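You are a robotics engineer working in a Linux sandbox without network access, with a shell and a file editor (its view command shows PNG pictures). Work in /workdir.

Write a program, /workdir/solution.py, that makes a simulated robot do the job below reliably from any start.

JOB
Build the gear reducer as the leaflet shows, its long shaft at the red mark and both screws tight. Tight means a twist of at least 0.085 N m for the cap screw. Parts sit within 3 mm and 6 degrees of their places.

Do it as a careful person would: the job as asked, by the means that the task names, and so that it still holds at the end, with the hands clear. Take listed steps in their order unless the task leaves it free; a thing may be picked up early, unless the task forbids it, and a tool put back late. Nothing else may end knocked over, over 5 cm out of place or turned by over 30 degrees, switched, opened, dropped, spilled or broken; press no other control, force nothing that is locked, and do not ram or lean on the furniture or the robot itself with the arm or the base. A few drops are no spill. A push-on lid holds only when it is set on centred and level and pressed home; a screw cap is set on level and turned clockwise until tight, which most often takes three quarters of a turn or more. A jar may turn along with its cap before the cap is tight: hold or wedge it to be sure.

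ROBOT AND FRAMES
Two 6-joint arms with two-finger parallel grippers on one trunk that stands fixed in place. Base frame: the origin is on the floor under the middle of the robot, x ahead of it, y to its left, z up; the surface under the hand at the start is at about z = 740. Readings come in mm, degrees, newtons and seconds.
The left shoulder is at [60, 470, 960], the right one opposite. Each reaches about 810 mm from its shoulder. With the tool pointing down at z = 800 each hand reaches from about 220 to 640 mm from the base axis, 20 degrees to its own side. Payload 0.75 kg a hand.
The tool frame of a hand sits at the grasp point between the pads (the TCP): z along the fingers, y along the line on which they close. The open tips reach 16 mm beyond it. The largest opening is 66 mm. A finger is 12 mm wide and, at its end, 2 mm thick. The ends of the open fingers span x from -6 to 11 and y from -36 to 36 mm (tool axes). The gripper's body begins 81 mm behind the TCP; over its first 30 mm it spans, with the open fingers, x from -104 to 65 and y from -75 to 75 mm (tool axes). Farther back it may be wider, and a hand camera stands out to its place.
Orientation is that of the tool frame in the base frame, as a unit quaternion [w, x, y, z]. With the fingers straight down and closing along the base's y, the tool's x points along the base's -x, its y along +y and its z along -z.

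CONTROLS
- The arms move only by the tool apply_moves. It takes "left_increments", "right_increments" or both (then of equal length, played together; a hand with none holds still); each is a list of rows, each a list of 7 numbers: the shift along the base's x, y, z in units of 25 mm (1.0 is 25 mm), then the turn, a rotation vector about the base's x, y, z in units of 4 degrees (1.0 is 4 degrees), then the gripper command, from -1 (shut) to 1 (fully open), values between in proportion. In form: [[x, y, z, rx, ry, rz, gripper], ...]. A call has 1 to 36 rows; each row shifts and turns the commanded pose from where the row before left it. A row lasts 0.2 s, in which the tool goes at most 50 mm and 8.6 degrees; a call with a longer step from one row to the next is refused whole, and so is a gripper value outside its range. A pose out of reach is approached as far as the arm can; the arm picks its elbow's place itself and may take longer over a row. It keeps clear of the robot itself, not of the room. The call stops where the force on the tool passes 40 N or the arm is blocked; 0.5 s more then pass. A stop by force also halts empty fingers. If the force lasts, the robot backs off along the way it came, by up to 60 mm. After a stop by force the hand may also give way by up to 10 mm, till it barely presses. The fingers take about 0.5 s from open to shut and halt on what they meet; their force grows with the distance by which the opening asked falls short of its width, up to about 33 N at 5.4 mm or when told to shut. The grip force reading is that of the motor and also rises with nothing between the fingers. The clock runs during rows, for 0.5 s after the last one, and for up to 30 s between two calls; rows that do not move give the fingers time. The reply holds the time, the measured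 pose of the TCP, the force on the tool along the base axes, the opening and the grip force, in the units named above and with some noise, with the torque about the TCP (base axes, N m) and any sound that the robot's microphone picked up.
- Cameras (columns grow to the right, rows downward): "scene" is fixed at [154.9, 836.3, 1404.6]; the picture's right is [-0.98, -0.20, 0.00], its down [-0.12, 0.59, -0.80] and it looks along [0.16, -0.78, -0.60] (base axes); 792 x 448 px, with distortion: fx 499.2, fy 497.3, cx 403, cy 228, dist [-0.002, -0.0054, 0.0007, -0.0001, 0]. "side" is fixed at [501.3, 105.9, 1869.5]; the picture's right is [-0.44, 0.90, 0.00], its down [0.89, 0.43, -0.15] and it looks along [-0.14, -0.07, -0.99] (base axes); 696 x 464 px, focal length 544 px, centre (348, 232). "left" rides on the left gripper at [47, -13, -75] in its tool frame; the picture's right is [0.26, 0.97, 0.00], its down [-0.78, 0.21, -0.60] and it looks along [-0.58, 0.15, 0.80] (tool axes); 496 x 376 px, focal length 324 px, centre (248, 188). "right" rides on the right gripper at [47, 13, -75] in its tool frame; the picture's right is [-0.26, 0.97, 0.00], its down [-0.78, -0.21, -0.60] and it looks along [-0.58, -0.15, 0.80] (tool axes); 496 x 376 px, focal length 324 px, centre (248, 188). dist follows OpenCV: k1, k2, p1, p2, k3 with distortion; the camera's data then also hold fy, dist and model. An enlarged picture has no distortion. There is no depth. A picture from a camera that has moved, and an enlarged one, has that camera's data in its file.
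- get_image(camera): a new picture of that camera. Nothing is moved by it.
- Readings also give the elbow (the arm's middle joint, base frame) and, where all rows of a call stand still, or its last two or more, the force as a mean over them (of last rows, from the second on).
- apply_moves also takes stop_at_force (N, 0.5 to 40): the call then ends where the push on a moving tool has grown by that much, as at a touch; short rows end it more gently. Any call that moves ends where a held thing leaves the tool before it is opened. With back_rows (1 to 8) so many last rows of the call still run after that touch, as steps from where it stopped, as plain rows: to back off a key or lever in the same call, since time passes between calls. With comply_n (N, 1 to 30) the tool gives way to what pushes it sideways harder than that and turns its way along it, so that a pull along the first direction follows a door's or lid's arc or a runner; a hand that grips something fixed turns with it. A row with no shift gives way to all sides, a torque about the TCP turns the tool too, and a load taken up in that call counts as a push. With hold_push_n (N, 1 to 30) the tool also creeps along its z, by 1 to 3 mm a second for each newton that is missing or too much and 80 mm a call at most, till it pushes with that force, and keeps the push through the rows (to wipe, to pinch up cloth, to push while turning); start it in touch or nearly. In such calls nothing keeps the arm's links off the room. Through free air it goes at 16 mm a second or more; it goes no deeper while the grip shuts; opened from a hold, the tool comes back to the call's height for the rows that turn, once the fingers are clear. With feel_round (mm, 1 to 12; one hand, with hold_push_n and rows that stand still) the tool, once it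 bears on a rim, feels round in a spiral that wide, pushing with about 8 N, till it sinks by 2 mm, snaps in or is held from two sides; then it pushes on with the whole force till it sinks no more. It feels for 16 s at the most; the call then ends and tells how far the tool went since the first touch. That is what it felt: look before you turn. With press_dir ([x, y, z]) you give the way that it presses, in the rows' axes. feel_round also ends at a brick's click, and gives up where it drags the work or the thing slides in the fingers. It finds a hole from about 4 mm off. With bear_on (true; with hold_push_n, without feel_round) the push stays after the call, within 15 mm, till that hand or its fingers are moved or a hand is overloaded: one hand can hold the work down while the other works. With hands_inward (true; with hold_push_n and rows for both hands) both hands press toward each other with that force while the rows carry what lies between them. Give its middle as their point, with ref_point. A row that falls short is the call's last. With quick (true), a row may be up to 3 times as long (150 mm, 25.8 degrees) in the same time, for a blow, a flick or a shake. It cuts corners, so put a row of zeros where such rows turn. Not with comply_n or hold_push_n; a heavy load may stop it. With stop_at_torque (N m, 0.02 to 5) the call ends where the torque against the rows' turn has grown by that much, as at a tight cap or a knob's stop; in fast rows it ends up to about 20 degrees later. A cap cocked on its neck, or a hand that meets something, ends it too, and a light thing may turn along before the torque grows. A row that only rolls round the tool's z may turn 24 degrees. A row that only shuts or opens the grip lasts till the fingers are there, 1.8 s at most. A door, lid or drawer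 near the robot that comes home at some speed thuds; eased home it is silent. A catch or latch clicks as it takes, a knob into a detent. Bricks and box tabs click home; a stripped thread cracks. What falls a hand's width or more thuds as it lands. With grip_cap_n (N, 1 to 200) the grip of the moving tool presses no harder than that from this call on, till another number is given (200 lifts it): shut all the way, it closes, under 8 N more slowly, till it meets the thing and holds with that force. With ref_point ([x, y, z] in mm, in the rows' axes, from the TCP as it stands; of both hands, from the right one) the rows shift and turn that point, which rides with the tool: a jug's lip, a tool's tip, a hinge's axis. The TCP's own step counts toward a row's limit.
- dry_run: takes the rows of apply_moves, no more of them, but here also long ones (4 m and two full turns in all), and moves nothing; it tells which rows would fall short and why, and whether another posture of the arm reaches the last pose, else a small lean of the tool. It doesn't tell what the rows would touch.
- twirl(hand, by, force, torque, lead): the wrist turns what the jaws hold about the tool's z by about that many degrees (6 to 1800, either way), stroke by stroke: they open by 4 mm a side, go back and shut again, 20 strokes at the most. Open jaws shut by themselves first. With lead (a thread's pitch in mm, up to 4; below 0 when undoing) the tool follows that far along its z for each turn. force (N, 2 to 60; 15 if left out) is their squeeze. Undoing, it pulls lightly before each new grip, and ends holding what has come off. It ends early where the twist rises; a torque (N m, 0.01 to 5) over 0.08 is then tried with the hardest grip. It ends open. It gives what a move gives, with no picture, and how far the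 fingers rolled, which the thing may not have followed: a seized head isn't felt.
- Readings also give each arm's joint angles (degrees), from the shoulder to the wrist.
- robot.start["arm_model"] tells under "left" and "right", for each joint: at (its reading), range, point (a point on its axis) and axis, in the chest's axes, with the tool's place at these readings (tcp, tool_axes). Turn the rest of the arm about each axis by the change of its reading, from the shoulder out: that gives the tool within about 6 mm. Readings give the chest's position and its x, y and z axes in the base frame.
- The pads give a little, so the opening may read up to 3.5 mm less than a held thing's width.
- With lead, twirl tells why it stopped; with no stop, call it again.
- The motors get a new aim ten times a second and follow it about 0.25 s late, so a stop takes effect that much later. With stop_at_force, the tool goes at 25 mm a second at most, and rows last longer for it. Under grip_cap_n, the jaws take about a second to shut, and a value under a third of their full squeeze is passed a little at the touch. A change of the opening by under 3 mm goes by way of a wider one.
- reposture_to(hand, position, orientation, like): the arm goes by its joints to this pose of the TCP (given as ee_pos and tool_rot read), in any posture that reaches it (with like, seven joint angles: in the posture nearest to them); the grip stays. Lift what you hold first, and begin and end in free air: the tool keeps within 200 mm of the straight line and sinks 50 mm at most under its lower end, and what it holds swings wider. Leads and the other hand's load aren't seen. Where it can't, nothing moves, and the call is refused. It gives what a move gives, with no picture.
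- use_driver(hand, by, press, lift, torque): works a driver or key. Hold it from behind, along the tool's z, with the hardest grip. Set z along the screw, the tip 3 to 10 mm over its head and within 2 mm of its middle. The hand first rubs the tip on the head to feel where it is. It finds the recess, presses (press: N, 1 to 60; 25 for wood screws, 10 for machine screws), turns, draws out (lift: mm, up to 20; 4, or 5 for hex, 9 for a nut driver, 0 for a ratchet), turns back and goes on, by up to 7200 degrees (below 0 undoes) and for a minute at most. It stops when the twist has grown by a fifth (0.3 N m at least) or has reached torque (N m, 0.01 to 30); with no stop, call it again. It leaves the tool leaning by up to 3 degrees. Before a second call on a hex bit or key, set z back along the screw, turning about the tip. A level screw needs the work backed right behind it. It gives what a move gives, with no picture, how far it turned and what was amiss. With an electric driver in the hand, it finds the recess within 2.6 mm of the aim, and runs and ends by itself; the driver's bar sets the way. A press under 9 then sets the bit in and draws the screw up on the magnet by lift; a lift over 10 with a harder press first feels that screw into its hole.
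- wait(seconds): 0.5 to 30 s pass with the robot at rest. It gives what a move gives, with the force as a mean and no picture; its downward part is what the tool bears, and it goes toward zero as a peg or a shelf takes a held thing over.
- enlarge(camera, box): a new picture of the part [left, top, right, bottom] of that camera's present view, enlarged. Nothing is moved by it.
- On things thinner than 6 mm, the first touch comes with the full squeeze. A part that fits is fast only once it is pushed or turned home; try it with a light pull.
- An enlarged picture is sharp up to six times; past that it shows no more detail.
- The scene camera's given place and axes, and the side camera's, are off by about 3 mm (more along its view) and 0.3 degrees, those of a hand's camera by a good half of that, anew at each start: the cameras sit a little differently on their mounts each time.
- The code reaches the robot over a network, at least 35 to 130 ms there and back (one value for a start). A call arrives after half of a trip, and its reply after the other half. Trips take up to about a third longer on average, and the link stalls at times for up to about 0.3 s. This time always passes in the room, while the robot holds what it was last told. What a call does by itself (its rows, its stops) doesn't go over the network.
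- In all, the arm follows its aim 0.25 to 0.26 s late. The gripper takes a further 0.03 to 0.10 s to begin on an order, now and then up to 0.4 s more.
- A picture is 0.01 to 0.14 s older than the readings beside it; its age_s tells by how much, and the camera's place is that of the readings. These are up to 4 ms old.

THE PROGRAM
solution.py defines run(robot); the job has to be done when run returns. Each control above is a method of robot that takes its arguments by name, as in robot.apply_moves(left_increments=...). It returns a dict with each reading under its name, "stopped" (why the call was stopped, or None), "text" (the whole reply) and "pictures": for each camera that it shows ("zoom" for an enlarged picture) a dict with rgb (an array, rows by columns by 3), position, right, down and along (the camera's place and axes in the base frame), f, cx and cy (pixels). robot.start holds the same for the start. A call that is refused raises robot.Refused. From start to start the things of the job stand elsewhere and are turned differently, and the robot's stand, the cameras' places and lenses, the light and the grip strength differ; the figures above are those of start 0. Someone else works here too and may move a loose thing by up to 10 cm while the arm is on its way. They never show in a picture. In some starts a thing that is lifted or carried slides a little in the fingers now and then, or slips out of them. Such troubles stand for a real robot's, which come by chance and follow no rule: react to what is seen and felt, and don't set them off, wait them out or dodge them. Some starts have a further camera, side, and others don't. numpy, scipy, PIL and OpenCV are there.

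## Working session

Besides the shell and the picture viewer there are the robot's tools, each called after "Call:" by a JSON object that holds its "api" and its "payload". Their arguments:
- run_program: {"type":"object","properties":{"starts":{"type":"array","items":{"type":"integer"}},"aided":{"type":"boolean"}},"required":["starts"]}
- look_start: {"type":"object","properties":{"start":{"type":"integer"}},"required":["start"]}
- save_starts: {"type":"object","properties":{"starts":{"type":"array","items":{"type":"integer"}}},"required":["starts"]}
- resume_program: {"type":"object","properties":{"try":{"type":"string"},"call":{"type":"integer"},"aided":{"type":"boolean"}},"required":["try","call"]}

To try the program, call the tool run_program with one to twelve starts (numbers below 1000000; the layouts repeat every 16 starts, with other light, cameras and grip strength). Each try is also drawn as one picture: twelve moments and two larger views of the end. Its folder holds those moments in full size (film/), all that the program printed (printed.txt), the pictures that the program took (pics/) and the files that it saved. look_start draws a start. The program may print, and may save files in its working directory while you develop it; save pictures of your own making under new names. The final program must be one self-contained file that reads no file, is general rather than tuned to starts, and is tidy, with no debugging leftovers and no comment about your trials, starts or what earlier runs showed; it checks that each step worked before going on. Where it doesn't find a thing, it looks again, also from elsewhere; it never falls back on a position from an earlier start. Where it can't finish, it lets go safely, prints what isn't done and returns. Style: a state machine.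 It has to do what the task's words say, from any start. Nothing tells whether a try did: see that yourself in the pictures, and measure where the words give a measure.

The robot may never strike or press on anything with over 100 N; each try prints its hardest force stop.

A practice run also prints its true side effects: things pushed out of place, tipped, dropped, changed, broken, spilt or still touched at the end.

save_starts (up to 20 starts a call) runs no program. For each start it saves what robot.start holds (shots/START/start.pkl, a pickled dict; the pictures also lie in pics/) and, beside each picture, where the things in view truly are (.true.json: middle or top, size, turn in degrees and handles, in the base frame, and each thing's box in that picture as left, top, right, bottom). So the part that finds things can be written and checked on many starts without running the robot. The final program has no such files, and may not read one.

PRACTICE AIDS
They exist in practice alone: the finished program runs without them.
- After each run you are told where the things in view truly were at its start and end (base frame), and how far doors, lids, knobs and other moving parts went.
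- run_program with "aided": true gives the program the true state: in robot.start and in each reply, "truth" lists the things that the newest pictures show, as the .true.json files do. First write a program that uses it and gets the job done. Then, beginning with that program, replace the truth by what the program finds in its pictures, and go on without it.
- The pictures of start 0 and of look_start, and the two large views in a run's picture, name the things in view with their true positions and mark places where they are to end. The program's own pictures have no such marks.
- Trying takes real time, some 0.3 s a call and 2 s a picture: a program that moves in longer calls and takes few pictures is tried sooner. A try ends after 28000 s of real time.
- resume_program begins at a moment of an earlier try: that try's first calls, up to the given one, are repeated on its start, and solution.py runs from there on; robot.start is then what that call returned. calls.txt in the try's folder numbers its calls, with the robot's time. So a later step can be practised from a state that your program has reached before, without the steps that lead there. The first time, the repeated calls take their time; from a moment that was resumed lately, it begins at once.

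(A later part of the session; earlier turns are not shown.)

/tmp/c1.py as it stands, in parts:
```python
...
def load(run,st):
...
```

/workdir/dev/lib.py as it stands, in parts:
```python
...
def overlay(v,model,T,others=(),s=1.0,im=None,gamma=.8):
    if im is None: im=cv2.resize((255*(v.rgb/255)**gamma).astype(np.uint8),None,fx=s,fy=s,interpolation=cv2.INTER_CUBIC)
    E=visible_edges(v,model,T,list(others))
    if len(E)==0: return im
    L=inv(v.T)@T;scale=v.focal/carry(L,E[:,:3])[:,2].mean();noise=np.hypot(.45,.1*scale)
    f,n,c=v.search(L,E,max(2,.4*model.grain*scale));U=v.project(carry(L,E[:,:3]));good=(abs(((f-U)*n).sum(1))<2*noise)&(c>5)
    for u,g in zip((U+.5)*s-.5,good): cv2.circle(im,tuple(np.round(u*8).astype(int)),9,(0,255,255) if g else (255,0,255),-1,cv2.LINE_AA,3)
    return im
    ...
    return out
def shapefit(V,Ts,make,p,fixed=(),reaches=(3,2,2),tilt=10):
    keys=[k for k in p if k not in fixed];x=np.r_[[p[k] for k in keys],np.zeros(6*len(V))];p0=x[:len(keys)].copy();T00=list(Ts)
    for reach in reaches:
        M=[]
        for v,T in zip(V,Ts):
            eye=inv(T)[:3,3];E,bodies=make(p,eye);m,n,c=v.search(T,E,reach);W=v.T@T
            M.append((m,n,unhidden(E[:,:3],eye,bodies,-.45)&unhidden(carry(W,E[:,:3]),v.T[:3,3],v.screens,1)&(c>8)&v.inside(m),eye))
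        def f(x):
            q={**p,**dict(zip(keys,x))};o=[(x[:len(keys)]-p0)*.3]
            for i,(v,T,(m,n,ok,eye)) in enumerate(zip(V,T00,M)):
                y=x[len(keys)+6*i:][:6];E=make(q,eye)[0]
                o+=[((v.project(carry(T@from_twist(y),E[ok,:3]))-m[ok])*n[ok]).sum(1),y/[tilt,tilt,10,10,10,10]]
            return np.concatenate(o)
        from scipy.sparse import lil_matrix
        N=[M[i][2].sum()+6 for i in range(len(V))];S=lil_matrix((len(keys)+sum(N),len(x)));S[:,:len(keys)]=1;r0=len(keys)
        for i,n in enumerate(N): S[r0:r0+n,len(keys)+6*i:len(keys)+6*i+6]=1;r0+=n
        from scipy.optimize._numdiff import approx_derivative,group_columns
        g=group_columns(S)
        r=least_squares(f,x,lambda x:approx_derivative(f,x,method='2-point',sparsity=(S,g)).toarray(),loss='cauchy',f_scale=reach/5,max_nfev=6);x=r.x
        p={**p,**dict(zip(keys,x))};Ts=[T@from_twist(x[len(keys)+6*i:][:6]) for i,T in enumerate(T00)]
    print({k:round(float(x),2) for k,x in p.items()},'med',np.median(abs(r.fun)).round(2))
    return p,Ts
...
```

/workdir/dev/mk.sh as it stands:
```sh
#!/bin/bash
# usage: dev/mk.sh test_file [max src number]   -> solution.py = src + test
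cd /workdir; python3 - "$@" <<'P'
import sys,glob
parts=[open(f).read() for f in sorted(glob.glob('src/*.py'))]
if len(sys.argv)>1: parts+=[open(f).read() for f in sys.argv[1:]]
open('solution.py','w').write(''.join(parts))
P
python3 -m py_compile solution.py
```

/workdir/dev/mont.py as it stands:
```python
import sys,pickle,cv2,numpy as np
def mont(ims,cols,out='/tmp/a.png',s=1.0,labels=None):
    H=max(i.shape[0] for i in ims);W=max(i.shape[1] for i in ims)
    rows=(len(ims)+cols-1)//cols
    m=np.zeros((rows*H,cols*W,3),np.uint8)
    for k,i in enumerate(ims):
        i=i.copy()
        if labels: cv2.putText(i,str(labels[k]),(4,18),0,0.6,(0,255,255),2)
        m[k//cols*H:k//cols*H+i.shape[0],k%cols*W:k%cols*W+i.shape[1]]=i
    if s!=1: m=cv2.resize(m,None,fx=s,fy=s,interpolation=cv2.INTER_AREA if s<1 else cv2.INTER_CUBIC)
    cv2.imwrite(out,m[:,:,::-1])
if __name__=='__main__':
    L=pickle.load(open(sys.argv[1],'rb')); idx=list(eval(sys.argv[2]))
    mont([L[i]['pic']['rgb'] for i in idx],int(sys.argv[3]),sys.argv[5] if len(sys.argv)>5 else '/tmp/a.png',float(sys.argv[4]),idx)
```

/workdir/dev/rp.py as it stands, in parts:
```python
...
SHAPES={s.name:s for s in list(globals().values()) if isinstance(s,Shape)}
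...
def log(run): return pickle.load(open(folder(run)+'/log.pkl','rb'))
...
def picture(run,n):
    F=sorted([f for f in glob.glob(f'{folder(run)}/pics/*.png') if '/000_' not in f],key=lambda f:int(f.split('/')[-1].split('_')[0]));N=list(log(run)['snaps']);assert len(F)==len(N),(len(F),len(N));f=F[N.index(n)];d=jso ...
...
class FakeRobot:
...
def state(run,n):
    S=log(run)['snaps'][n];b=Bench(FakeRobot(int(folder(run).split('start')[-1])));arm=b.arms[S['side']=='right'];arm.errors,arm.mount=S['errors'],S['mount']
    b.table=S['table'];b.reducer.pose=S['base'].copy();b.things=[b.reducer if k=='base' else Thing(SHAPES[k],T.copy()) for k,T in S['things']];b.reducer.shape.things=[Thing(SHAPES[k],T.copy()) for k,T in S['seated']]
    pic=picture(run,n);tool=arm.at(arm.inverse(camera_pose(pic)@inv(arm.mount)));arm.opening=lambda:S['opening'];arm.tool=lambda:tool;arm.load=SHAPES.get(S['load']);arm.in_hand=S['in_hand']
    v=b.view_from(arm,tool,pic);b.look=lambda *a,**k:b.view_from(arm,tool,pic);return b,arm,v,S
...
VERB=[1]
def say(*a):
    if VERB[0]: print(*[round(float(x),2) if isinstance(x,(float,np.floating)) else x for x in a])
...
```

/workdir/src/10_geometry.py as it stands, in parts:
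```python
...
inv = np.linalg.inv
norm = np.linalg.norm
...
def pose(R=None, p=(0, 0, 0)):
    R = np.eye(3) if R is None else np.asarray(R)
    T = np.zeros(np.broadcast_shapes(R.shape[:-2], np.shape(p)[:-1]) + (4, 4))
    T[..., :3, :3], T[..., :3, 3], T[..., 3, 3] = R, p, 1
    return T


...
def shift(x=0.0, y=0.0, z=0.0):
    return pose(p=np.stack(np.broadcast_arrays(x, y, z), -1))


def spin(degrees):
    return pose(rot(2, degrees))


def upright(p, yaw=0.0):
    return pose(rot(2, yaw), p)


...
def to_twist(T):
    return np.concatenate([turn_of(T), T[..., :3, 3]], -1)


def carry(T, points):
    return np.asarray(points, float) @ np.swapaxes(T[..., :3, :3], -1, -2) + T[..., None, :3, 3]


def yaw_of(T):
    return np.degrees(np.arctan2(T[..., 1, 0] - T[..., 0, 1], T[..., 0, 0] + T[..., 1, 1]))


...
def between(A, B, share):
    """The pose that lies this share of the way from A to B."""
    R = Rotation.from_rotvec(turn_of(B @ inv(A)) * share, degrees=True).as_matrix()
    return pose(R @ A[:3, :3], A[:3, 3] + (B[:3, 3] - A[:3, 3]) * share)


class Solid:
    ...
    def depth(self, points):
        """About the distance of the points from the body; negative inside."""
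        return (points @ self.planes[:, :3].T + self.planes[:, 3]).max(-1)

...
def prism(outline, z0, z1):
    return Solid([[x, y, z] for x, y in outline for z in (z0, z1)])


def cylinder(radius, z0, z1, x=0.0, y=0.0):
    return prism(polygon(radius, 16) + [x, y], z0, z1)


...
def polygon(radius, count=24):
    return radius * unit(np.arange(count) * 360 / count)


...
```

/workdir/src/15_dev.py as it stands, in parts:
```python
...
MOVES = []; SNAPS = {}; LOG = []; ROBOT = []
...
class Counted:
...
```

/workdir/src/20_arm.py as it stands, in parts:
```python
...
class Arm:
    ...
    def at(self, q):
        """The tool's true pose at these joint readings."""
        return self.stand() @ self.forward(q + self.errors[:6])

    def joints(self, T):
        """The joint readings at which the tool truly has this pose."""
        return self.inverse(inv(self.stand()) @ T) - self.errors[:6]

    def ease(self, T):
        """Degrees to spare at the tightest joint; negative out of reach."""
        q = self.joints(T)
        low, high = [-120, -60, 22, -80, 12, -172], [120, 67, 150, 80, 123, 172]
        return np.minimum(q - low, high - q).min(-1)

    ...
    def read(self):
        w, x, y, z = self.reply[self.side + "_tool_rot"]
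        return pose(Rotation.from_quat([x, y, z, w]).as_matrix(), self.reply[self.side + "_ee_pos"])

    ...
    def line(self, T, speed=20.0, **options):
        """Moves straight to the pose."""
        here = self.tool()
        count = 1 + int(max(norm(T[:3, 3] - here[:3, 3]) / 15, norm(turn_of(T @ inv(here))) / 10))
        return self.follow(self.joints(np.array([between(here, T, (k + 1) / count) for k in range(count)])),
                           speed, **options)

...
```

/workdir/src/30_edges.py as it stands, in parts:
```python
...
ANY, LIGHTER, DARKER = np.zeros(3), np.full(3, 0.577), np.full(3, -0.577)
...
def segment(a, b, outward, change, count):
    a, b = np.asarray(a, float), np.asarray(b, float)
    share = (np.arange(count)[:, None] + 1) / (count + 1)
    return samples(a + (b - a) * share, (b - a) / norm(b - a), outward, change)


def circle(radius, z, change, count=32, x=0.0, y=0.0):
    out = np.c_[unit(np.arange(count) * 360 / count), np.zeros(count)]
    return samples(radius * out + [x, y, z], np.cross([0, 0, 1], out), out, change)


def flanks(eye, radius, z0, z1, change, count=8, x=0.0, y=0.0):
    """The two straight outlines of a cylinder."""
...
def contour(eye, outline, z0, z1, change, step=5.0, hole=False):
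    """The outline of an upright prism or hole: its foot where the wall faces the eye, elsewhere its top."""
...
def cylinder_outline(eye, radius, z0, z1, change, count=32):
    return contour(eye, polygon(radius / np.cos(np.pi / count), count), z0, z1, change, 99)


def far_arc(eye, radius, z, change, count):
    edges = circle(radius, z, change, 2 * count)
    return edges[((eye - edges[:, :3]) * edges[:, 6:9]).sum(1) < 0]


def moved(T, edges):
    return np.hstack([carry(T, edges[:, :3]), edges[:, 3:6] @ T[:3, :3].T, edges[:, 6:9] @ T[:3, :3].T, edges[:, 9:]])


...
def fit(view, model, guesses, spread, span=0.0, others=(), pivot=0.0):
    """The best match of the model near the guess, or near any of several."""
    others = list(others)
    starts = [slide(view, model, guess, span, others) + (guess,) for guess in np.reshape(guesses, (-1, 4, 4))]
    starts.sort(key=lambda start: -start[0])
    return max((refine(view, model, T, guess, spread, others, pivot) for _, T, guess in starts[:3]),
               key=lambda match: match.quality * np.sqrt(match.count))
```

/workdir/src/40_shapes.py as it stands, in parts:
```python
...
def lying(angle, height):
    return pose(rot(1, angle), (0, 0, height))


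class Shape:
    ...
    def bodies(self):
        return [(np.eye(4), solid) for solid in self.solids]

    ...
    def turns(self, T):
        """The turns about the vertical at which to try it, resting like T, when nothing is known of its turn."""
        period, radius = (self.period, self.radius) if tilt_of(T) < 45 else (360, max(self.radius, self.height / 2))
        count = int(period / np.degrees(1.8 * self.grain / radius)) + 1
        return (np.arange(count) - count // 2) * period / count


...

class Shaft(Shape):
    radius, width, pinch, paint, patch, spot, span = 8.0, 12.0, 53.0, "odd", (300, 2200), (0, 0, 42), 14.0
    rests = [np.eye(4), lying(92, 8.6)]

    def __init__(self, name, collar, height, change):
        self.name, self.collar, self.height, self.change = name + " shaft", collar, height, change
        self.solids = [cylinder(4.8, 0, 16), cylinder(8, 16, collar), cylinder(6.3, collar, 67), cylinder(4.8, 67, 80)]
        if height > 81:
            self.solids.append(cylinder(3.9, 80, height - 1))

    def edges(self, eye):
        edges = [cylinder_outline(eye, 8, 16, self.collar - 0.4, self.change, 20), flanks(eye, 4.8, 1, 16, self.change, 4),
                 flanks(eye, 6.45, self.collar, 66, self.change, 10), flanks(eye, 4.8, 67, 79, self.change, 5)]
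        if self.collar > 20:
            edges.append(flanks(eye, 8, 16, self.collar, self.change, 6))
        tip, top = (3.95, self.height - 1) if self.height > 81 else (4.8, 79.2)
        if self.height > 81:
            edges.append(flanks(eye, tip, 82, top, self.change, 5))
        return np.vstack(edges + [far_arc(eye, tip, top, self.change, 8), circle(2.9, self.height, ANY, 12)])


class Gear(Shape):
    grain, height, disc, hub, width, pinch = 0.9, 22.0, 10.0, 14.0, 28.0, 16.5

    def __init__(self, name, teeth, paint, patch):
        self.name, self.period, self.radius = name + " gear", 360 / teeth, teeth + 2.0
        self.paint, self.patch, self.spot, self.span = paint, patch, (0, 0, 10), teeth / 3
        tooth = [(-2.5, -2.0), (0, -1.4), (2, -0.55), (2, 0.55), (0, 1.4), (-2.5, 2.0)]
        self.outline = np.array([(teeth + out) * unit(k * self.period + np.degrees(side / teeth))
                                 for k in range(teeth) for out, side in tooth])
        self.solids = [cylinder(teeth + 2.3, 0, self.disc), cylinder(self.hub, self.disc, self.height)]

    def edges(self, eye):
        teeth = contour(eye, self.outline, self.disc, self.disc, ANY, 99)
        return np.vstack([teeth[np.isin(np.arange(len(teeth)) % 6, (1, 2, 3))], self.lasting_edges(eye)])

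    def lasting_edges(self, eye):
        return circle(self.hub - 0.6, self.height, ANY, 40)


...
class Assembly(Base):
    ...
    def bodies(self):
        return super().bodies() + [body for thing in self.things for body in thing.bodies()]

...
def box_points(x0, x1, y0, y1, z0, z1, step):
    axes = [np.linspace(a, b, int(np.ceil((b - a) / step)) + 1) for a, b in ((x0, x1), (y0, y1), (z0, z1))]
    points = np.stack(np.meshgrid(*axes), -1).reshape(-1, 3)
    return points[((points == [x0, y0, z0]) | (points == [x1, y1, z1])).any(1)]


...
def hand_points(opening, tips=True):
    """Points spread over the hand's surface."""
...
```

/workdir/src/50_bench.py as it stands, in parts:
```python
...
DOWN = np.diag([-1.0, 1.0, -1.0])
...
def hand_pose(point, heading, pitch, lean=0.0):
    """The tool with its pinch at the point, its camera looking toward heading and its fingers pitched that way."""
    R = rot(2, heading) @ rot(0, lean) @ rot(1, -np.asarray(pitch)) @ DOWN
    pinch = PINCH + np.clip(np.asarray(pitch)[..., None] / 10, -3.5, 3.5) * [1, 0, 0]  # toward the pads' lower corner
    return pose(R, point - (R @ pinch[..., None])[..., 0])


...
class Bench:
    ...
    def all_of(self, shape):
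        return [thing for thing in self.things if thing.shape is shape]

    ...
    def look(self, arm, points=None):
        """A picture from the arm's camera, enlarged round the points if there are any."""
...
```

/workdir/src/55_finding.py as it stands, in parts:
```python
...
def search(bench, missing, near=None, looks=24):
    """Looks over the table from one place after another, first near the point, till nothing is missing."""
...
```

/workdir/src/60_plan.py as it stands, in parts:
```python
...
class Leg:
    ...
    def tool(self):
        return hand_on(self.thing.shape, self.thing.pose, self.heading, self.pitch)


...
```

```bash
cd /workdir; cat > /tmp/s.py <<'E'
exec(open('/workdir/dev/rp.py').read())
O=pickle.load(open(sorted(glob.glob('runs/*_start0/body.pkl'))[-1],'rb'))
L=[]
for az,z,turn,pitch,A,B,t in O:
    m=re.search(r"\(row (\d+): the arm would meet the robot's body; short by ([\d.]+)",t)
    if m and int(m[1])>1:
        k=int(m[1])-1-float(m[2])/10;L.append((az,turn,pitch,between(A,B,k/25)))
P=hand_points(66.)
for az,turn,pitch,T in L:
    W=carry(T,P);print(az,turn,pitch,T[:3,3].round(),[int(W[W[:,2]<Z,0].min()) for Z in (770,800,830,860,900)])
b,arm,v,S=state(133,272)
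q=np.array([-22.27,50.11,72.06,33.12,43.73,-76.93]);T=arm.at(q);print(T[:3,3],yaw_of(T@pose(DOWN)));W=carry(T,hand_points(40.))
for t in b.things:
    d=min(s.depth(carry(inv(Tb),W)).min() for Tb,s in t.bodies())
    if d<40: print(t.shape.name,t.pose[:3,3],yaw_of(t.pose),d)
E
python3 /tmp/s.py; ls runs/019_start133/film | head -20; python3 - <<'E'
import cv2,glob
a=cv2.imread('/workdir/shots/5/pics/000_scene.png');b=cv2.imread(sorted(glob.glob('/workdir/runs/019_start133/film/*'))[3]);print(a.shape,b.shape)
import numpy as np
b=cv2.resize(b,None,fx=a.shape[0]/b.shape[0],fy=a.shape[0]/b.shape[0]);cv2.imwrite('/tmp/a.png',np.hstack([a,b]))
E
```

```text
-30 0 0 [ 244. -138.  774.] [205, 190, 178, 165, 165]
-30 90 0 [ 223. -130.  774.] [206, 191, 180, 117, 117]
-30 -90 0 [ 223. -128.  774.] [201, 187, 174, 151, 151]
-30 -60 -25 [ 198. -110.  772.] [177, 177, 177, 173, 162]
-30 0 30 [ 266. -156.  775.] [224, 197, 177, 172, 172]
-30 -90 30 [ 268. -155.  775.] [244, 208, 160, 160, 155]
-30 150 0 [ 239. -141.  774.] [210, 192, 180, 145, 145]
0 0 0 [243.   3. 774.] [204, 188, 176, 164, 164]
0 90 0 [222.   1. 774.] [206, 191, 179, 116, 116]
0 -90 0 [223.  -1. 774.] [201, 187, 175, 151, 151]
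0 0 30 [266.  -2. 775.] [224, 198, 178, 173, 173]
0 -90 30 [267.   1. 775.] [244, 208, 160, 160, 155]
0 150 0 [238.  -2. 774.] [209, 191, 179, 145, 145]
25 0 30 [263. 121. 775.] [221, 197, 177, 173, 173]
[631.26 319.63 774.58] 29.998161347883947
rack [573.43 292.1  739.33] -87.76215155262895 11.32206521735543
stepped shaft [571.09 352.06 745.33] -87.76215155262895 6.266286355649207
long shaft [573.43 292.1  745.33] -87.76215155262895 1.8337998012238113
short shaft [575.78 232.15 745.33] -87.76215155262895 16.79576659858512
bearing [633.63 319.13 739.33] -0.0005589869457539663 5.546444544368189
00_0s.png
01_28s.png
02_71s.png
03_97s.png
04_131s.png
05_198s.png
06_255s.png
07_372s.png
08_468s.png
09_586s.png
10_811s.png
11_856s.png
(448, 792, 3) (400, 640, 3)
```

View /tmp/a.png

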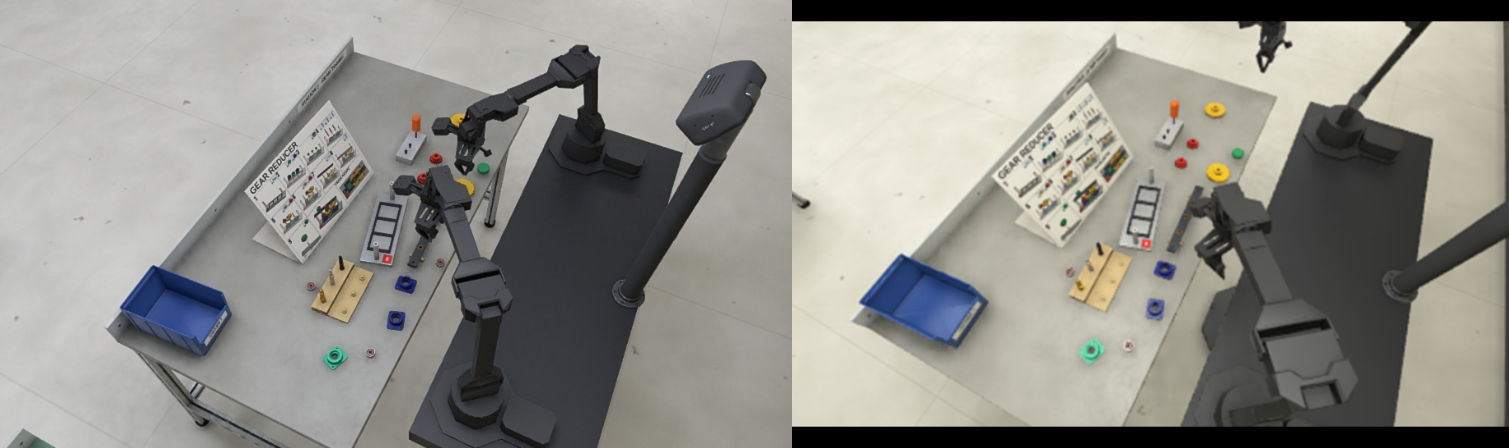

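```bash
cd /workdir
cp -r src dev/src_ctx6
python3 - <<'E'
import re
p='/workdir/src/30_edges.py';s=open(p).read()
old=s[s.index('def far_arc('):s.index('def moved(')]
new='''def near_side(eye, edges):
    return edges[((eye - edges[:, :3]) * edges[:, 6:9]).sum(1) > 0]


def hexagon(across_flats):
    return polygon(across_flats / np.sqrt(3), 6)


def hexagon_flanks(eye, across_flats, z0, z1, change, count):
    """The two straight outlines of a hexagonal bar."""
    corners = hexagon(across_flats)
    sight = corners - eye[:2]
    across = np.array([eye[1], -eye[0]]) / max(norm(eye[:2]), 1e-6)
    aside = sight @ across / norm(sight, axis=1)
    return np.vstack([segment([*corners[k], z0], [*corners[k], z1], [*(sign * across), 0], change, count)
                      for k, sign in ((aside.argmin(), -1), (aside.argmax(), 1))])


'''
s=s.replace(old,new);open(p,'w').write(s)
p='/workdir/src/40_shapes.py';s=open(p).read()
old=s[s.index('class Shaft('):s.index('class Gear(')]
new='''class Shaft(Shape):
    """A round foot, a collar, a hexagon and a round end; the long one has a thinner hexagon on top of that."""
    period, grain, radius, width, pinch, grips = 60.0, 0.8, 8.0, 11.6, 53.0, 60
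    paint, patch, spot, span = "odd", (300, 2200), (0, 0, 42), 14.0
    rests = [np.eye(4), lying(92, 8.6)]

    def __init__(self, name, collar, height, change):
        self.name, self.collar, self.height, self.change = name + " shaft", collar, height, change
        self.solids = [cylinder(4.8, 1.5, 16), cylinder(8, 16, collar), prism(hexagon(11.6), collar, 66.5), cylinder(4.8, 66.5, 79.3)]
        if height > 81:
            self.solids.append(prism(hexagon(7.2), 79.3, height - 1))

    def edges(self, eye):
        change, collar, top = self.change, self.collar, self.height
        edges = [near_side(eye, circle(4.8, 1.5, change, 16)), flanks(eye, 4.8, 1.5, 16, change, 3),
                 cylinder_outline(eye, 8, 16, collar - 0.4, change, 20),
                 near_side(eye, contour(eye, hexagon(11.6), collar, collar, ANY, 2.5)),
                 hexagon_flanks(eye, 11.6, collar, 66.5, change, 6), contour(eye, hexagon(11.6), 66.5, 66.5, ANY, 1.5),
                 near_side(eye, circle(4.8, 67.5, ANY, 16)), flanks(eye, 4.8, 67.5, 79, change, 3), circle(4.8, 79.3, ANY, 20)]
        if collar > 20:
            edges += [flanks(eye, 8, 16, collar, change, 4), near_side(eye, circle(8, collar - 0.4, ANY, 20))]
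        if top > 81:
            edges += [hexagon_flanks(eye, 7.2, 81, top - 1, change, 4), contour(eye, hexagon(7.2), top - 1, top - 1, ANY, 1.5)]
        return np.vstack(edges)

    def lasting_edges(self, eye):
        return np.zeros((0, 12))


'''
s=s.replace(old,new);open(p,'w').write(s)
E
cat > /tmp/s.py <<'E'
exec(open('/workdir/dev/rp.py').read())
ims=[]
for run,n in [(130,252),(131,297),(132,236),(141,119),(133,364),(137,402),(137,513),(140,190),(137,478),(138,141),(133,339),(137,455)]:
    b,arm,v,S=state(run,n);name=S['shown'][0][0];sh=SHAPES[name];th=b.all_of(sh)[0];old=th.pose;others=b.bodies(th)
    t=time.time();m=fit(v,sh,old@spin(sh.turns(old)),(1,1,90,20,20,.7),14,others);m=fit(v,sh,m.pose,(1,1,90,20,20,.7),0,others)
    print(run,n,name,round(m.quality,2),m.count,to_twist(inv(old)@m.pose),round(time.time()-t,2),len(sh.turns(old)))
    ims.append(overlay(v,sh,m.pose,others,.78))
cv2.imwrite('/tmp/a.png',np.vstack([np.hstack(ims[k:k+4]) for k in (0,4,8)])[:,:,::-1])
E
python3 /tmp/s.py
```

```text
130 252 long shaft 0.64 63 [ -1.72   0.06 -38.71  -0.67  -2.43  -0.16] 0.67 6
131 297 long shaft 0.67 55 [ -2.1    0.13 -27.6   -1.44  -1.42   0.71] 0.55 6
132 236 long shaft 0.7 68 [ -0.18  -0.38 -29.09   2.97  -1.19  -0.5 ] 0.54 6
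141 119 long shaft 0.77 78 [-1.53  0.41 27.7   0.96 -1.92  0.6 ] 0.68 6
133 364 short shaft 0.82 49 [ -2.42  -0.   -29.44  -2.41  -4.38   2.47] 0.59 6
137 402 long shaft 0.68 60 [ -1.44   0.26 -27.01  -7.79  -2.09  -0.22] 0.57 6
137 513 stepped shaft 0.55 54 [  0.65   0.43 -34.68 -10.82  -4.03   0.06] 0.59 6
140 190 long shaft 0.53 61 [ -0.12   0.12 -26.06  -0.28  -1.77   0.1 ] 0.65 6
137 478 short shaft 0.75 69 [  0.48  -0.23 -14.54  -0.9    0.22   1.1 ] 0.64 6
138 141 long shaft 0.74 80 [ -0.73  -0.12 -26.64  -0.56  -0.89   1.37] 0.64 6
133 339 long shaft 0.75 72 [ -0.6   -0.06 -26.71  -1.34  -0.24  -0.52] 0.66 6
137 455 short shaft 0.71 60 [ -0.06  -0.06 -27.83  -9.06  -1.02   0.82] 0.6 6
```

View /tmp/a.png

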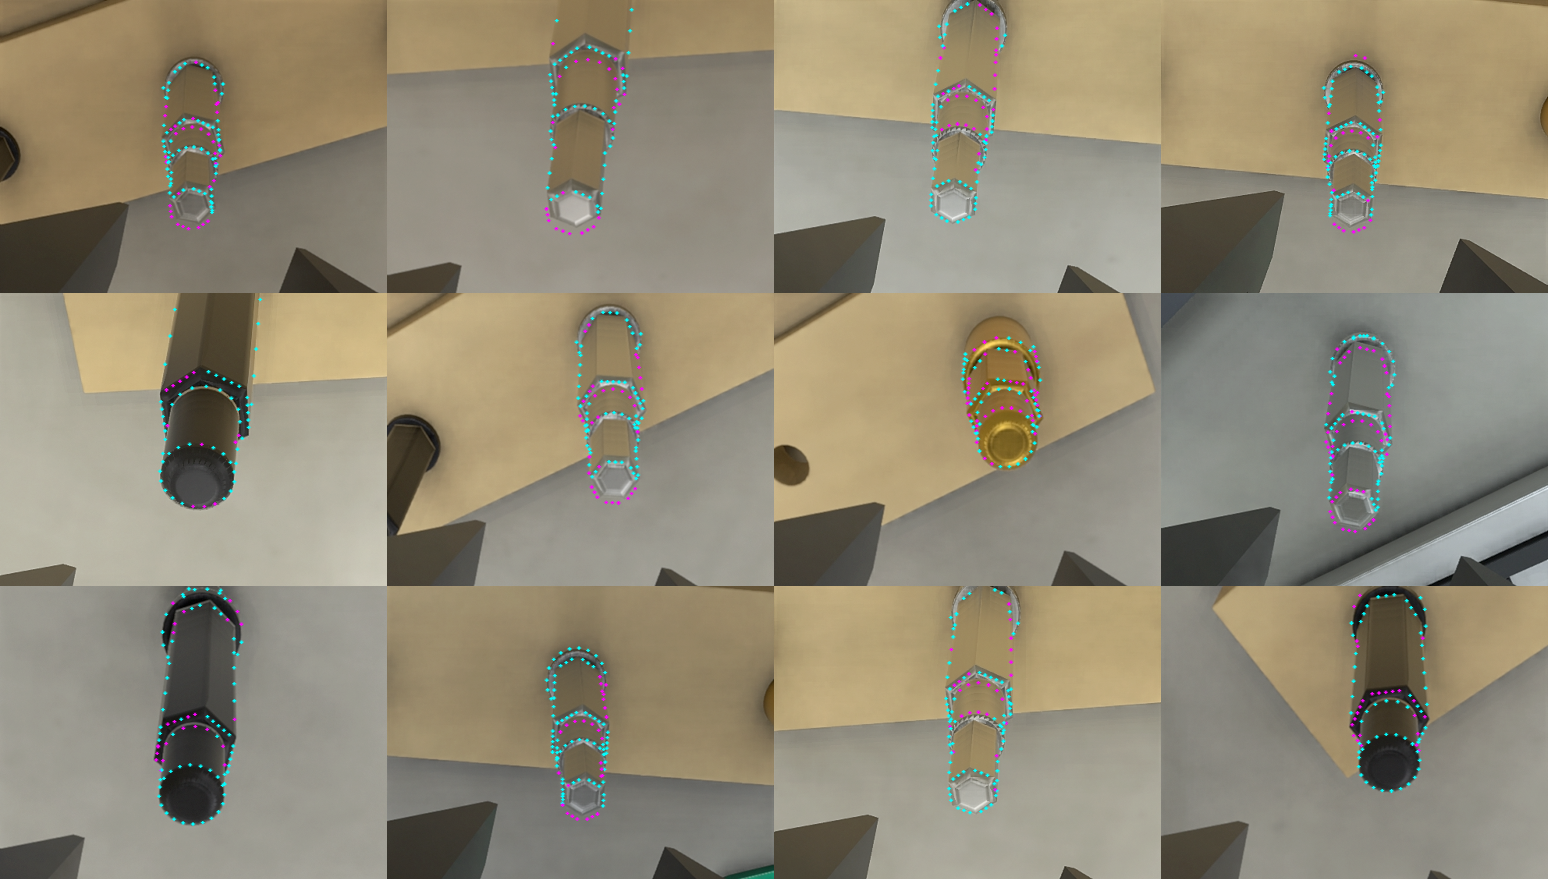

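```bash
cd /workdir; cat > /tmp/s.py <<'E'
exec(open('/workdir/dev/rp.py').read())
ims=[]
for run,n,x in [(133,339,255),(141,119,245),(137,455,245),(137,513,295),(140,179,255),(137,468,250)]:
    im=picture(run,n)['rgb'][:,x-60:x+60];im=(255*(im/255)**.7).astype(np.uint8)
    ims.append(cv2.resize(im,None,fx=2.2,fy=2.2,interpolation=cv2.INTER_CUBIC))
cv2.imwrite('/tmp/a.png',np.hstack(ims)[:,:,::-1])
E
python3 /tmp/s.py; grep -h '"name": ".*shaft' -A14 shots/0/pics/000_scene.true.json | tr -d ' \n' | cut -c1-700
```

```text
{"time_s":0.0,"things":[{"name":"reducerbase","centre":[397.0,48.0,786.0],"size":[270.0,100.0,92.0],"yaw":-92.0,"tilt":0,"foot_top_z":[740.0,832.0],"box":[321,182,405,295]},{"name":"flangedhousing","centre":[269.0,377.0,751.0],"size":[58.0,48.0,23.0],"yaw":168.0,"tilt":0,"foot_top_z":[740.0,763.0],"box":[371,371,415,407]},{"name":"ballbearing","centre":[337.0,408.0,746.0],"size":[26.0,26.0,12.0],"yaw":-133.0,"tilt":0,"foot_top_z":[740.0,752.0],"box":[336,388,354,407]},{"name":"longshaft","centre":[476.0,334.0,795.0],"size":[16.0,16.0,98.0],"yaw":-95.0,"tilt":0,"foot_top_z":[746.0,844.0],"box":[266,304,282,344]},{"name":"flangedhousing","centre":[241.0,300.0,750.0],"size":[58.0,48.0,20.0],"ya
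```

View /tmp/a.png

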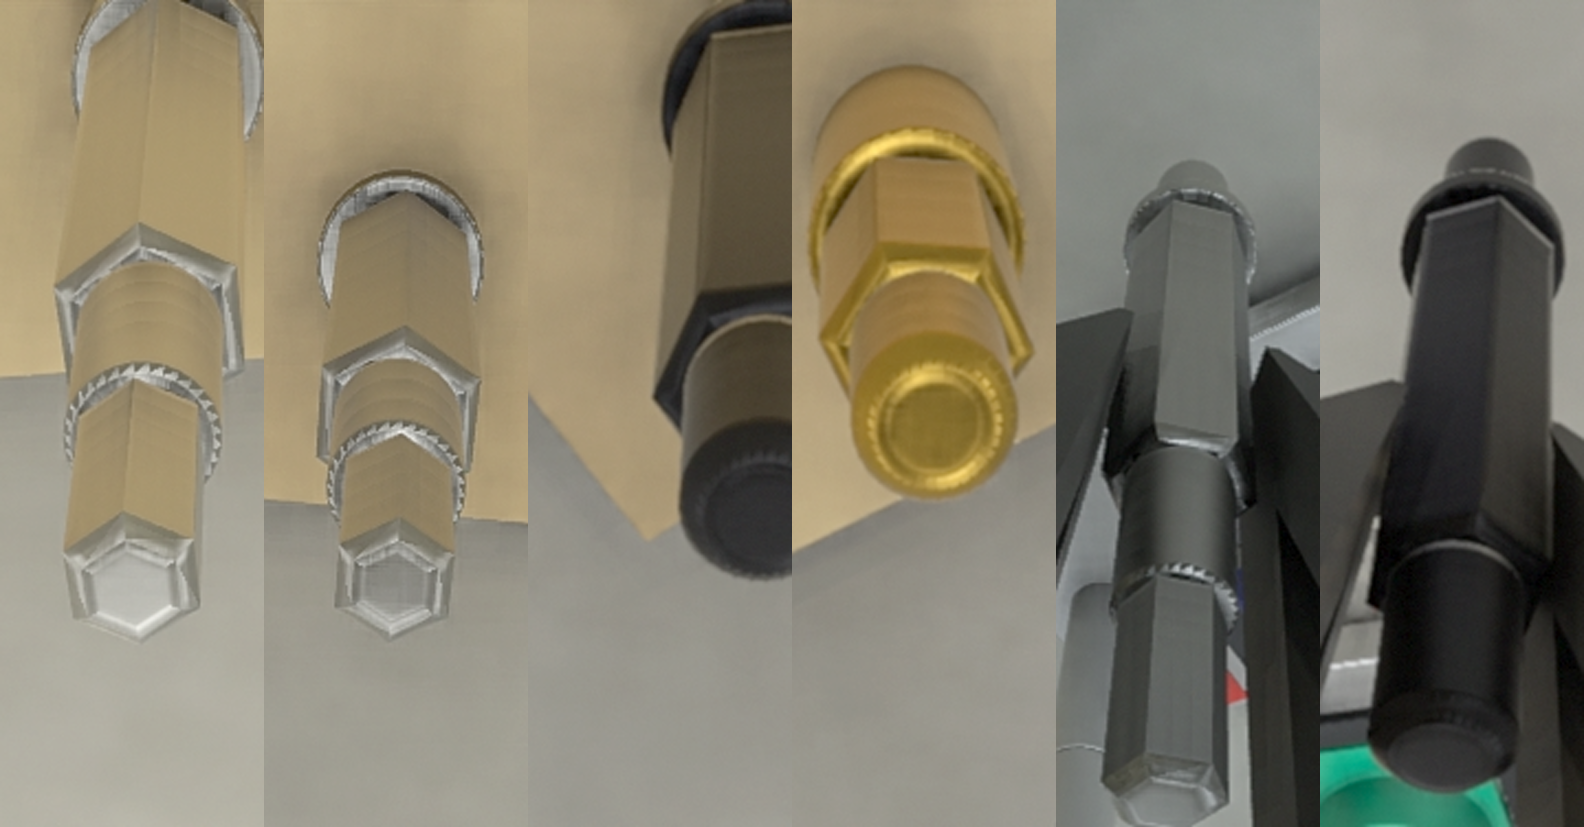

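```bash
cd /workdir; cat > /tmp/s.py <<'E'
exec(open('/workdir/dev/rp.py').read())
VERB[0]=0
def collect(name):
    V=[];Ts=[];sh=SHAPES[name]
    for run in (130,131,132,133,137,138,140,141):
        for n,S in log(run)['snaps'].items():
            for tag,it in S.get('shown',[]):
                if not(it and it[0][0]==name) or S['things'] and tag==name and not any(k==name for k,_ in S['things']): continue
                b,arm,v,_=state(run,n);T=it[0][2] if tag!=name else b.all_of(sh)[0].pose
                others=b.bodies(b.all_of(sh)[0]) if tag==name else b.bodies()
                m=fit(v,sh,T@spin(sh.turns(T)),(2,2,90,20,20,1.5),12 if tag==name else 4,others,53);m=fit(v,sh,m.pose,(2,2,90,20,20,1.5),0,others,53)
                if m.quality>.5: v.screens+=others;V.append(v);Ts.append(inv(v.T)@m.pose)
    return V,Ts
D={k:collect(k+' shaft') for k in ('long','short','stepped')}
pickle.dump({k:([(v.rgb,v.focal,v.centre,v.T,[(T,s.corners) for T,s in v.screens]) for v in V],Ts) for k,(V,Ts) in D.items()},open('/tmp/shafts.pkl','wb'))
print({k:len(v[0]) for k,v in D.items()})
def make(kind):
    sh=SHAPES[kind+' shaft']
    def f(p,eye):
        c=sh.change;col=p['col']
        E=[near_side(eye,circle(p['rf'],p['zf'],c,16)),flanks(eye,p['rf'],2,16,c,3),cylinder_outline(eye,p['rc'],p['zc'],col-p['cc'],c,20),
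           near_side(eye,contour(eye,hexagon(11.6)*1,col,col,ANY,2.5)),hexagon_flanks(eye,p['af'],col,64,c,6),contour(eye,hexagon(11.6),p['zh'],p['zh'],ANY,1.5)*([p['af']/11.6]*2+[1]*10),
           near_side(eye,circle(4.8,p['zr'],ANY,16)),flanks(eye,p['r'],68,78,c,3),circle(p['r'],p['zt'],ANY,20)]
        if kind=='long': E+=[hexagon_flanks(eye,p['af2'],82,95,c,4),contour(eye,hexagon(7.2),p['ze'],p['ze'],ANY,1.5)*([p['af2']/7.2]*2+[1]*10),near_side(eye,contour(eye,hexagon(7.2),p['zs'],p['zs'],ANY,1.5))]
        if kind=='stepped': E+=[near_side(eye,circle(8,col-p['cc'],ANY,20))]
        return np.vstack(E),[(np.eye(4),s) for s in [cylinder(4.7,3,16),cylinder(7.8,16.5,col-.6),prism(hexagon(11.4),col,64),cylinder(4.6,64,77)]+([prism(hexagon(7),77,95)] if kind=='long' else [])]
    return f
for kind,p in (('long',dict(zt=80.3,af2=7.2,ze=95.5,zs=81)),('short',dict(zt=78))):
    V,Ts=D[kind];p=dict(rf=4.8,zf=2,rc=8,zc=16.3,col=19,cc=.5,af=11.6,zh=65,zr=67,r=4.8,**p)
    for it in range(2): p,Ts=shapefit(V,Ts,make(kind),p,fixed=('col','r'),reaches=(5,4,3))
E
OMP_NUM_THREADS=1 python3 /tmp/s.py
```

```text
{'long': 28, 'short': 10, 'stepped': 1}Traceback (most recent call last):
  File "/tmp/s.py", line 30, in <module>
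    for it in range(2): p,Ts=shapefit(V,Ts,make(kind),p,fixed=('col','r'),reaches=(5,4,3))
                             ~~~~~~~~^^^^^^^^^^^^^^^^^^^^^^^^^^^^^^^^^^^^^^^^^^^^^^^^^^^^^
  File "<string>", line 36, in shapefit
    return func(*args, **kwargs)
    result = trf(vector_fun.fun, vector_fun.jac, x0, f0, J0, lb, ub, ftol, xtol,
                 gtol, max_nfev, x_scale, loss_function, tr_solver,
                 tr_options.copy(), verbose, callback=callback_wrapped)
    return trf_no_bounds(
        fun, jac, x0, f0, J0, ftol, xtol, gtol, max_nfev, x_scale,
        loss_function, tr_solver, tr_options, verbose, callback=callback)
    f_new = fun(x_new)
    self._update_fun()
    ~~~~~~~~~~~~~~~~^^
    self.f = self.fun_wrapped(xp_copy(self.x))
             ~~~~~~~~~~~~~~~~^^^^^^^^^^^^^^^^^
    return np.atleast_1d(self.fun(x))
                         ~~~~~~~~^^^
    return self.f(x, *self.args, **self.kwargs)
           ~~~~~~^^^^^^^^^^^^^^^^^^^^^^^^^^^^^^
  File "<string>", line 29, in f
IndexError: boolean index did not match indexed array along axis 0; size of axis is 153 but size of corresponding boolean axis is 152
```

```bash
cd /workdir; sed -i "s/fixed=('col','r')/fixed=('col','r','rf','rc')/" /tmp/s.py; OMP_NUM_THREADS=1 python3 /tmp/s.py 2>&1 | tail -8
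```

```text
{'long': 28, 'short': 10, 'stepped': 1}
{'rf': 4.8, 'zf': 2.76, 'rc': 8.0, 'zc': 17.76, 'col': 19.0, 'cc': 0.48, 'af': 11.64, 'zh': 66.66, 'zr': 65.14, 'r': 4.8, 'zt': 80.51, 'af2': 7.13, 'ze': 95.63, 'zs': 79.91} med 0.55
{'rf': 4.8, 'zf': 2.68, 'rc': 8.0, 'zc': 21.12, 'col': 19.0, 'cc': 0.48, 'af': 11.64, 'zh': 66.81, 'zr': 65.11, 'r': 4.8, 'zt': 80.58, 'af2': 7.12, 'ze': 95.59, 'zs': 79.8} med 0.55
{'rf': 4.8, 'zf': 2.25, 'rc': 8.0, 'zc': 17.1, 'col': 19.0, 'cc': 0.3, 'af': 11.8, 'zh': 64.78, 'zr': 66.96, 'r': 4.8, 'zt': 79.06} med 0.55
{'rf': 4.8, 'zf': 1.45, 'rc': 8.0, 'zc': 17.81, 'col': 19.0, 'cc': -1.21, 'af': 11.91, 'zh': 68.18, 'zr': 69.51, 'r': 4.8, 'zt': 83.08} med 0.31
```

```bash
cd /workdir; python3 - <<'E'
p='/workdir/src/40_shapes.py';s=open(p).read()
old=s[s.index('    def __init__(self, name, collar, height, change):'):s.index('    def lasting_edges(self, eye):\n        return np.zeros')]
new='''    def __init__(self, name, collar, height, change):
        self.name, self.collar, self.height, self.change = name + " shaft", collar, height, change
        self.end = 80.5 if height > 81 else 78.6  # of the round part, below its chamfer
        self.solids = [cylinder(4.8, 2.4, 16), cylinder(8, 16.4, collar), prism(hexagon(11.6), collar, 65), cylinder(4.8, 65, self.end)]
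        if height > 81:
            self.solids.append(prism(hexagon(7.2), self.end, height - 2.2))

    def edges(self, eye):
        change, collar, top = self.change, self.collar, self.height - 2.2
        edges = [near_side(eye, circle(4.8, 2.4, change, 16)), flanks(eye, 4.8, 2.4, 16, change, 3),
                 cylinder_outline(eye, 8, 16.4, collar - 0.4, change, 20),
                 near_side(eye, contour(eye, hexagon(11.6), collar, collar, ANY, 2.5)),
                 hexagon_flanks(eye, 11.6, collar, 65, change, 6), contour(eye, hexagon(11.6), 65, 65, ANY, 1.5),
                 near_side(eye, circle(4.8, 67, ANY, 16)), flanks(eye, 4.8, 67, self.end, change, 3), circle(4.8, self.end, ANY, 20)]
        if collar > 20:
            edges += [flanks(eye, 8, 16.4, collar, change, 4), near_side(eye, circle(8, collar - 0.4, ANY, 20))]
        if top > 81:
            edges += [hexagon_flanks(eye, 7.2, 81, top, change, 4), contour(eye, hexagon(7.2), top, top, ANY, 1.5),
                      near_side(eye, contour(eye, hexagon(7.2), 81, 81, ANY, 1.5))]
        return np.vstack(edges)

'''
s=s.replace(old,new);open(p,'w').write(s)
E
OMP_NUM_THREADS=1 python3 /tmp/s.py 2>&1 | tail -5; cat > /tmp/s2.py <<'E'
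exec(open('/workdir/dev/rp.py').read())
ims=[]
for run,n in [(130,252),(131,297),(132,236),(141,119),(133,364),(137,402),(137,513),(140,190),(137,478),(138,141),(133,339),(137,455)]:
    b,arm,v,S=state(run,n);name=S['shown'][0][0];sh=SHAPES[name];th=b.all_of(sh)[0];old=th.pose;others=b.bodies(th)
    t=time.time();m=fit(v,sh,old@spin(sh.turns(old)),(1,1,90,20,20,.7),14,others);m=fit(v,sh,m.pose,(1,1,90,20,20,.7),0,others)
    print(run,n,name,round(m.quality,2),m.count,to_twist(inv(old)@m.pose),round(time.time()-t,2))
    ims.append(overlay(v,sh,m.pose,others,.78))
cv2.imwrite('/tmp/a.png',np.vstack([np.hstack(ims[k:k+4]) for k in (0,4,8)])[:,:,::-1])
E
python3 /tmp/s2.py
```

```text
{'long': 30, 'short': 10, 'stepped': 1}
{'rf': 4.8, 'zf': 2.18, 'rc': 8.0, 'zc': 17.9, 'col': 19.0, 'cc': -0.07, 'af': 11.89, 'zh': 66.25, 'zr': 66.56, 'r': 4.8, 'zt': 81.97, 'af2': 7.19, 'ze': 97.23, 'zs': 81.53} med 0.49
{'rf': 4.8, 'zf': 1.86, 'rc': 8.0, 'zc': 21.08, 'col': 19.0, 'cc': -0.91, 'af': 11.96, 'zh': 66.97, 'zr': 67.04, 'r': 4.8, 'zt': 82.72, 'af2': 7.23, 'ze': 98.03, 'zs': 81.98} med 0.4
{'rf': 4.8, 'zf': 2.71, 'rc': 8.0, 'zc': 17.93, 'col': 19.0, 'cc': 0.0, 'af': 11.84, 'zh': 65.64, 'zr': 67.8, 'r': 4.8, 'zt': 80.27} med 0.34
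{'rf': 4.8, 'zf': 2.38, 'rc': 8.0, 'zc': 17.91, 'col': 19.0, 'cc': -1.07, 'af': 11.89, 'zh': 67.37, 'zr': 68.8, 'r': 4.8, 'zt': 82.23} med 0.28
130 252 long shaft 0.77 85 [-0.92  0.63 30.29 -0.68 -2.26 -0.17] 0.62
131 297 long shaft 0.81 74 [ -2.08   0.02 -29.58  -1.51  -2.48   1.07] 0.42
132 236 long shaft 0.92 97 [ -1.51  -0.35 -29.88   2.32  -3.82   1.52] 0.71
141 119 long shaft 0.93 101 [ -1.01  -0.2  -30.39   0.91  -2.09   1.48] 0.69
133 364 short shaft 0.86 54 [-1.63  0.18 25.   -1.3  -3.08  2.85] 0.6
137 402 long shaft 0.77 85 [ -0.91  -0.08 -28.39  -7.51  -2.21   0.25] 0.69
137 513 stepped shaft 0.63 67 [  0.76   0.09  30.15 -10.75  -3.94   0.06] 0.61
140 190 long shaft 0.59 72 [  0.14   0.03 -25.66  -0.21  -1.87  -0.01] 0.6
137 478 short shaft 0.73 66 [ -0.23  -0.09 -18.46  -1.44  -0.95   2.24] 0.54
138 141 long shaft 0.9 99 [-1.09  0.18 29.74 -0.38 -2.    1.18] 0.53
133 339 long shaft 0.85 89 [ -1.93  -0.12 -27.84  -1.9   -2.71   1.1 ] 0.67
137 455 short shaft 0.76 65 [ -0.17  -0.05 -28.93  -9.24  -1.32   1.86] 0.61
```

```bash
cd /workdir; sed -i 's/def shapefit(V,Ts,make,p,fixed=(),reaches=(3,2,2),tilt=10):/def shapefit(V,Ts,make,p,fixed=(),reaches=(3,2,2),tilt=10,dz=10):/; s/y\/\[tilt,tilt,10,10,10,10\]/y\/[tilt,tilt,10,10,10,dz]/' dev/lib.py
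python3 - <<'E'
s=open('/tmp/s.py').read()
s=s.replace("if not(it and it[0][0]==name) or","if tag!=name or not(it and it[0][0]==name) or")
s=s.replace("if m.quality>.5: v.screens+=others;V.append(v);Ts.append(inv(v.T)@m.pose)","""top=carry(m.pose,[[0,0,70]])[0];eye=v.T[:3,3];lev=b.table+(6 if T[2,3]>b.table+3 else 0)
                if m.quality>.55 and T[2,3]<750: v.screens+=others;V.append(v);Ts.append(inv(v.T)@upright(eye+(top-eye)*(lev+70-eye[2])/(top[2]-eye[2])-[0,0,70],yaw_of(m.pose)))""")
s=s.replace("fixed=('col','r','rf','rc'),reaches=(5,4,3))","fixed=('col','rf','rc','zf'),reaches=(6,4,3),tilt=.05,dz=.2)").replace("for it in range(2)","for it in range(1)")
open('/tmp/s.py','w').write(s)
E
OMP_NUM_THREADS=1 python3 /tmp/s.py 2>&1 | tail -5
```

```text
{'long': 14, 'short': 5, 'stepped': 1}
{'rf': 4.8, 'zf': 2.0, 'rc': 8.0, 'zc': 17.64, 'col': 19.0, 'cc': 2.66, 'af': 11.97, 'zh': 66.01, 'zr': 67.14, 'r': 4.76, 'zt': 82.47, 'af2': 6.88, 'ze': 97.33, 'zs': 82.05} med 0.41
{'rf': 4.8, 'zf': 2.0, 'rc': 8.0, 'zc': 16.57, 'col': 19.0, 'cc': 0.43, 'af': 11.98, 'zh': 64.79, 'zr': 66.01, 'r': 4.87, 'zt': 79.39} med 0.44
```

```bash
cd /workdir; cat > dev/t_side.py <<'E'

def run(robot):
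    robot = Counted(robot); bench = Bench(robot); arm = bench.arms[0]
    for p, h in (([476, 334, 800.0], 15), ([470, 275, 795.0], 0), ([481, 394, 795.0], 10)):
        p = np.array(p); tool = hand_pose(np.zeros(3), h, 42)
        sight = arm.mount[:3, 3] + (arm.mount[:3, :3] @ [0, -0.3, 0.95]) * 200
        tool[:3, 3] = p - tool[:3, :3] @ sight; tool[2, 3] = max(tool[2, 3], 835)
        say(tool[:3, 3], arm.ease(tool))
        arm.line(shift(z=60) @ tool, 30); arm.line(tool, 15)
        bench.look(arm); bench.look(arm, p + box_points(-20, 20, -20, 20, -48, 52, 200))
    pickle.dump(dict(moves=MOVES, snaps=SNAPS), open("log.pkl", "wb"))
E
dev/mk.sh dev/t_side.py; python3 - <<'E'
exec(open('/workdir/dev/rp.py').read())
bench=Bench(FakeRobot(0));arm=bench.arms[0]
for p, h in (([476, 334, 800.0], 15), ([470, 275, 795.0], 0), ([481, 394, 795.0], 10)):
    p = np.array(p); tool = hand_pose(np.zeros(3), h, 42)
    sight = arm.mount[:3, 3] + (arm.mount[:3, :3] @ [0, -0.3, 0.95]) * 200
    tool[:3, 3] = p - tool[:3, :3] @ sight;tool[2, 3] = max(tool[2, 3], 835);print(tool[:3,3],arm.ease(tool),arm.joints(tool),(tool@arm.mount)[:3,3],carry(tool,hand_points(66.))[:,2].min())
E
```

```text
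[392.7  306.52 873.65] 10.4945075365695 [ -44.22    6.14  133.9    69.51   37.86 -115.96] [313.46 273.14 897.86] 856.4095058958904
[382.43 270.02 868.65] 1.5535247125233553 [ -46.66    5.73  136.02   78.45   29.79 -114.97] [297.25 258.28 892.86] 851.4095058958904
[395.62 373.89 868.65] -6.945650924632204 [ -30.33    0.13  143.94   86.95   25.7  -118.86] [313.78 347.54 892.86] 851.4095058958904
```

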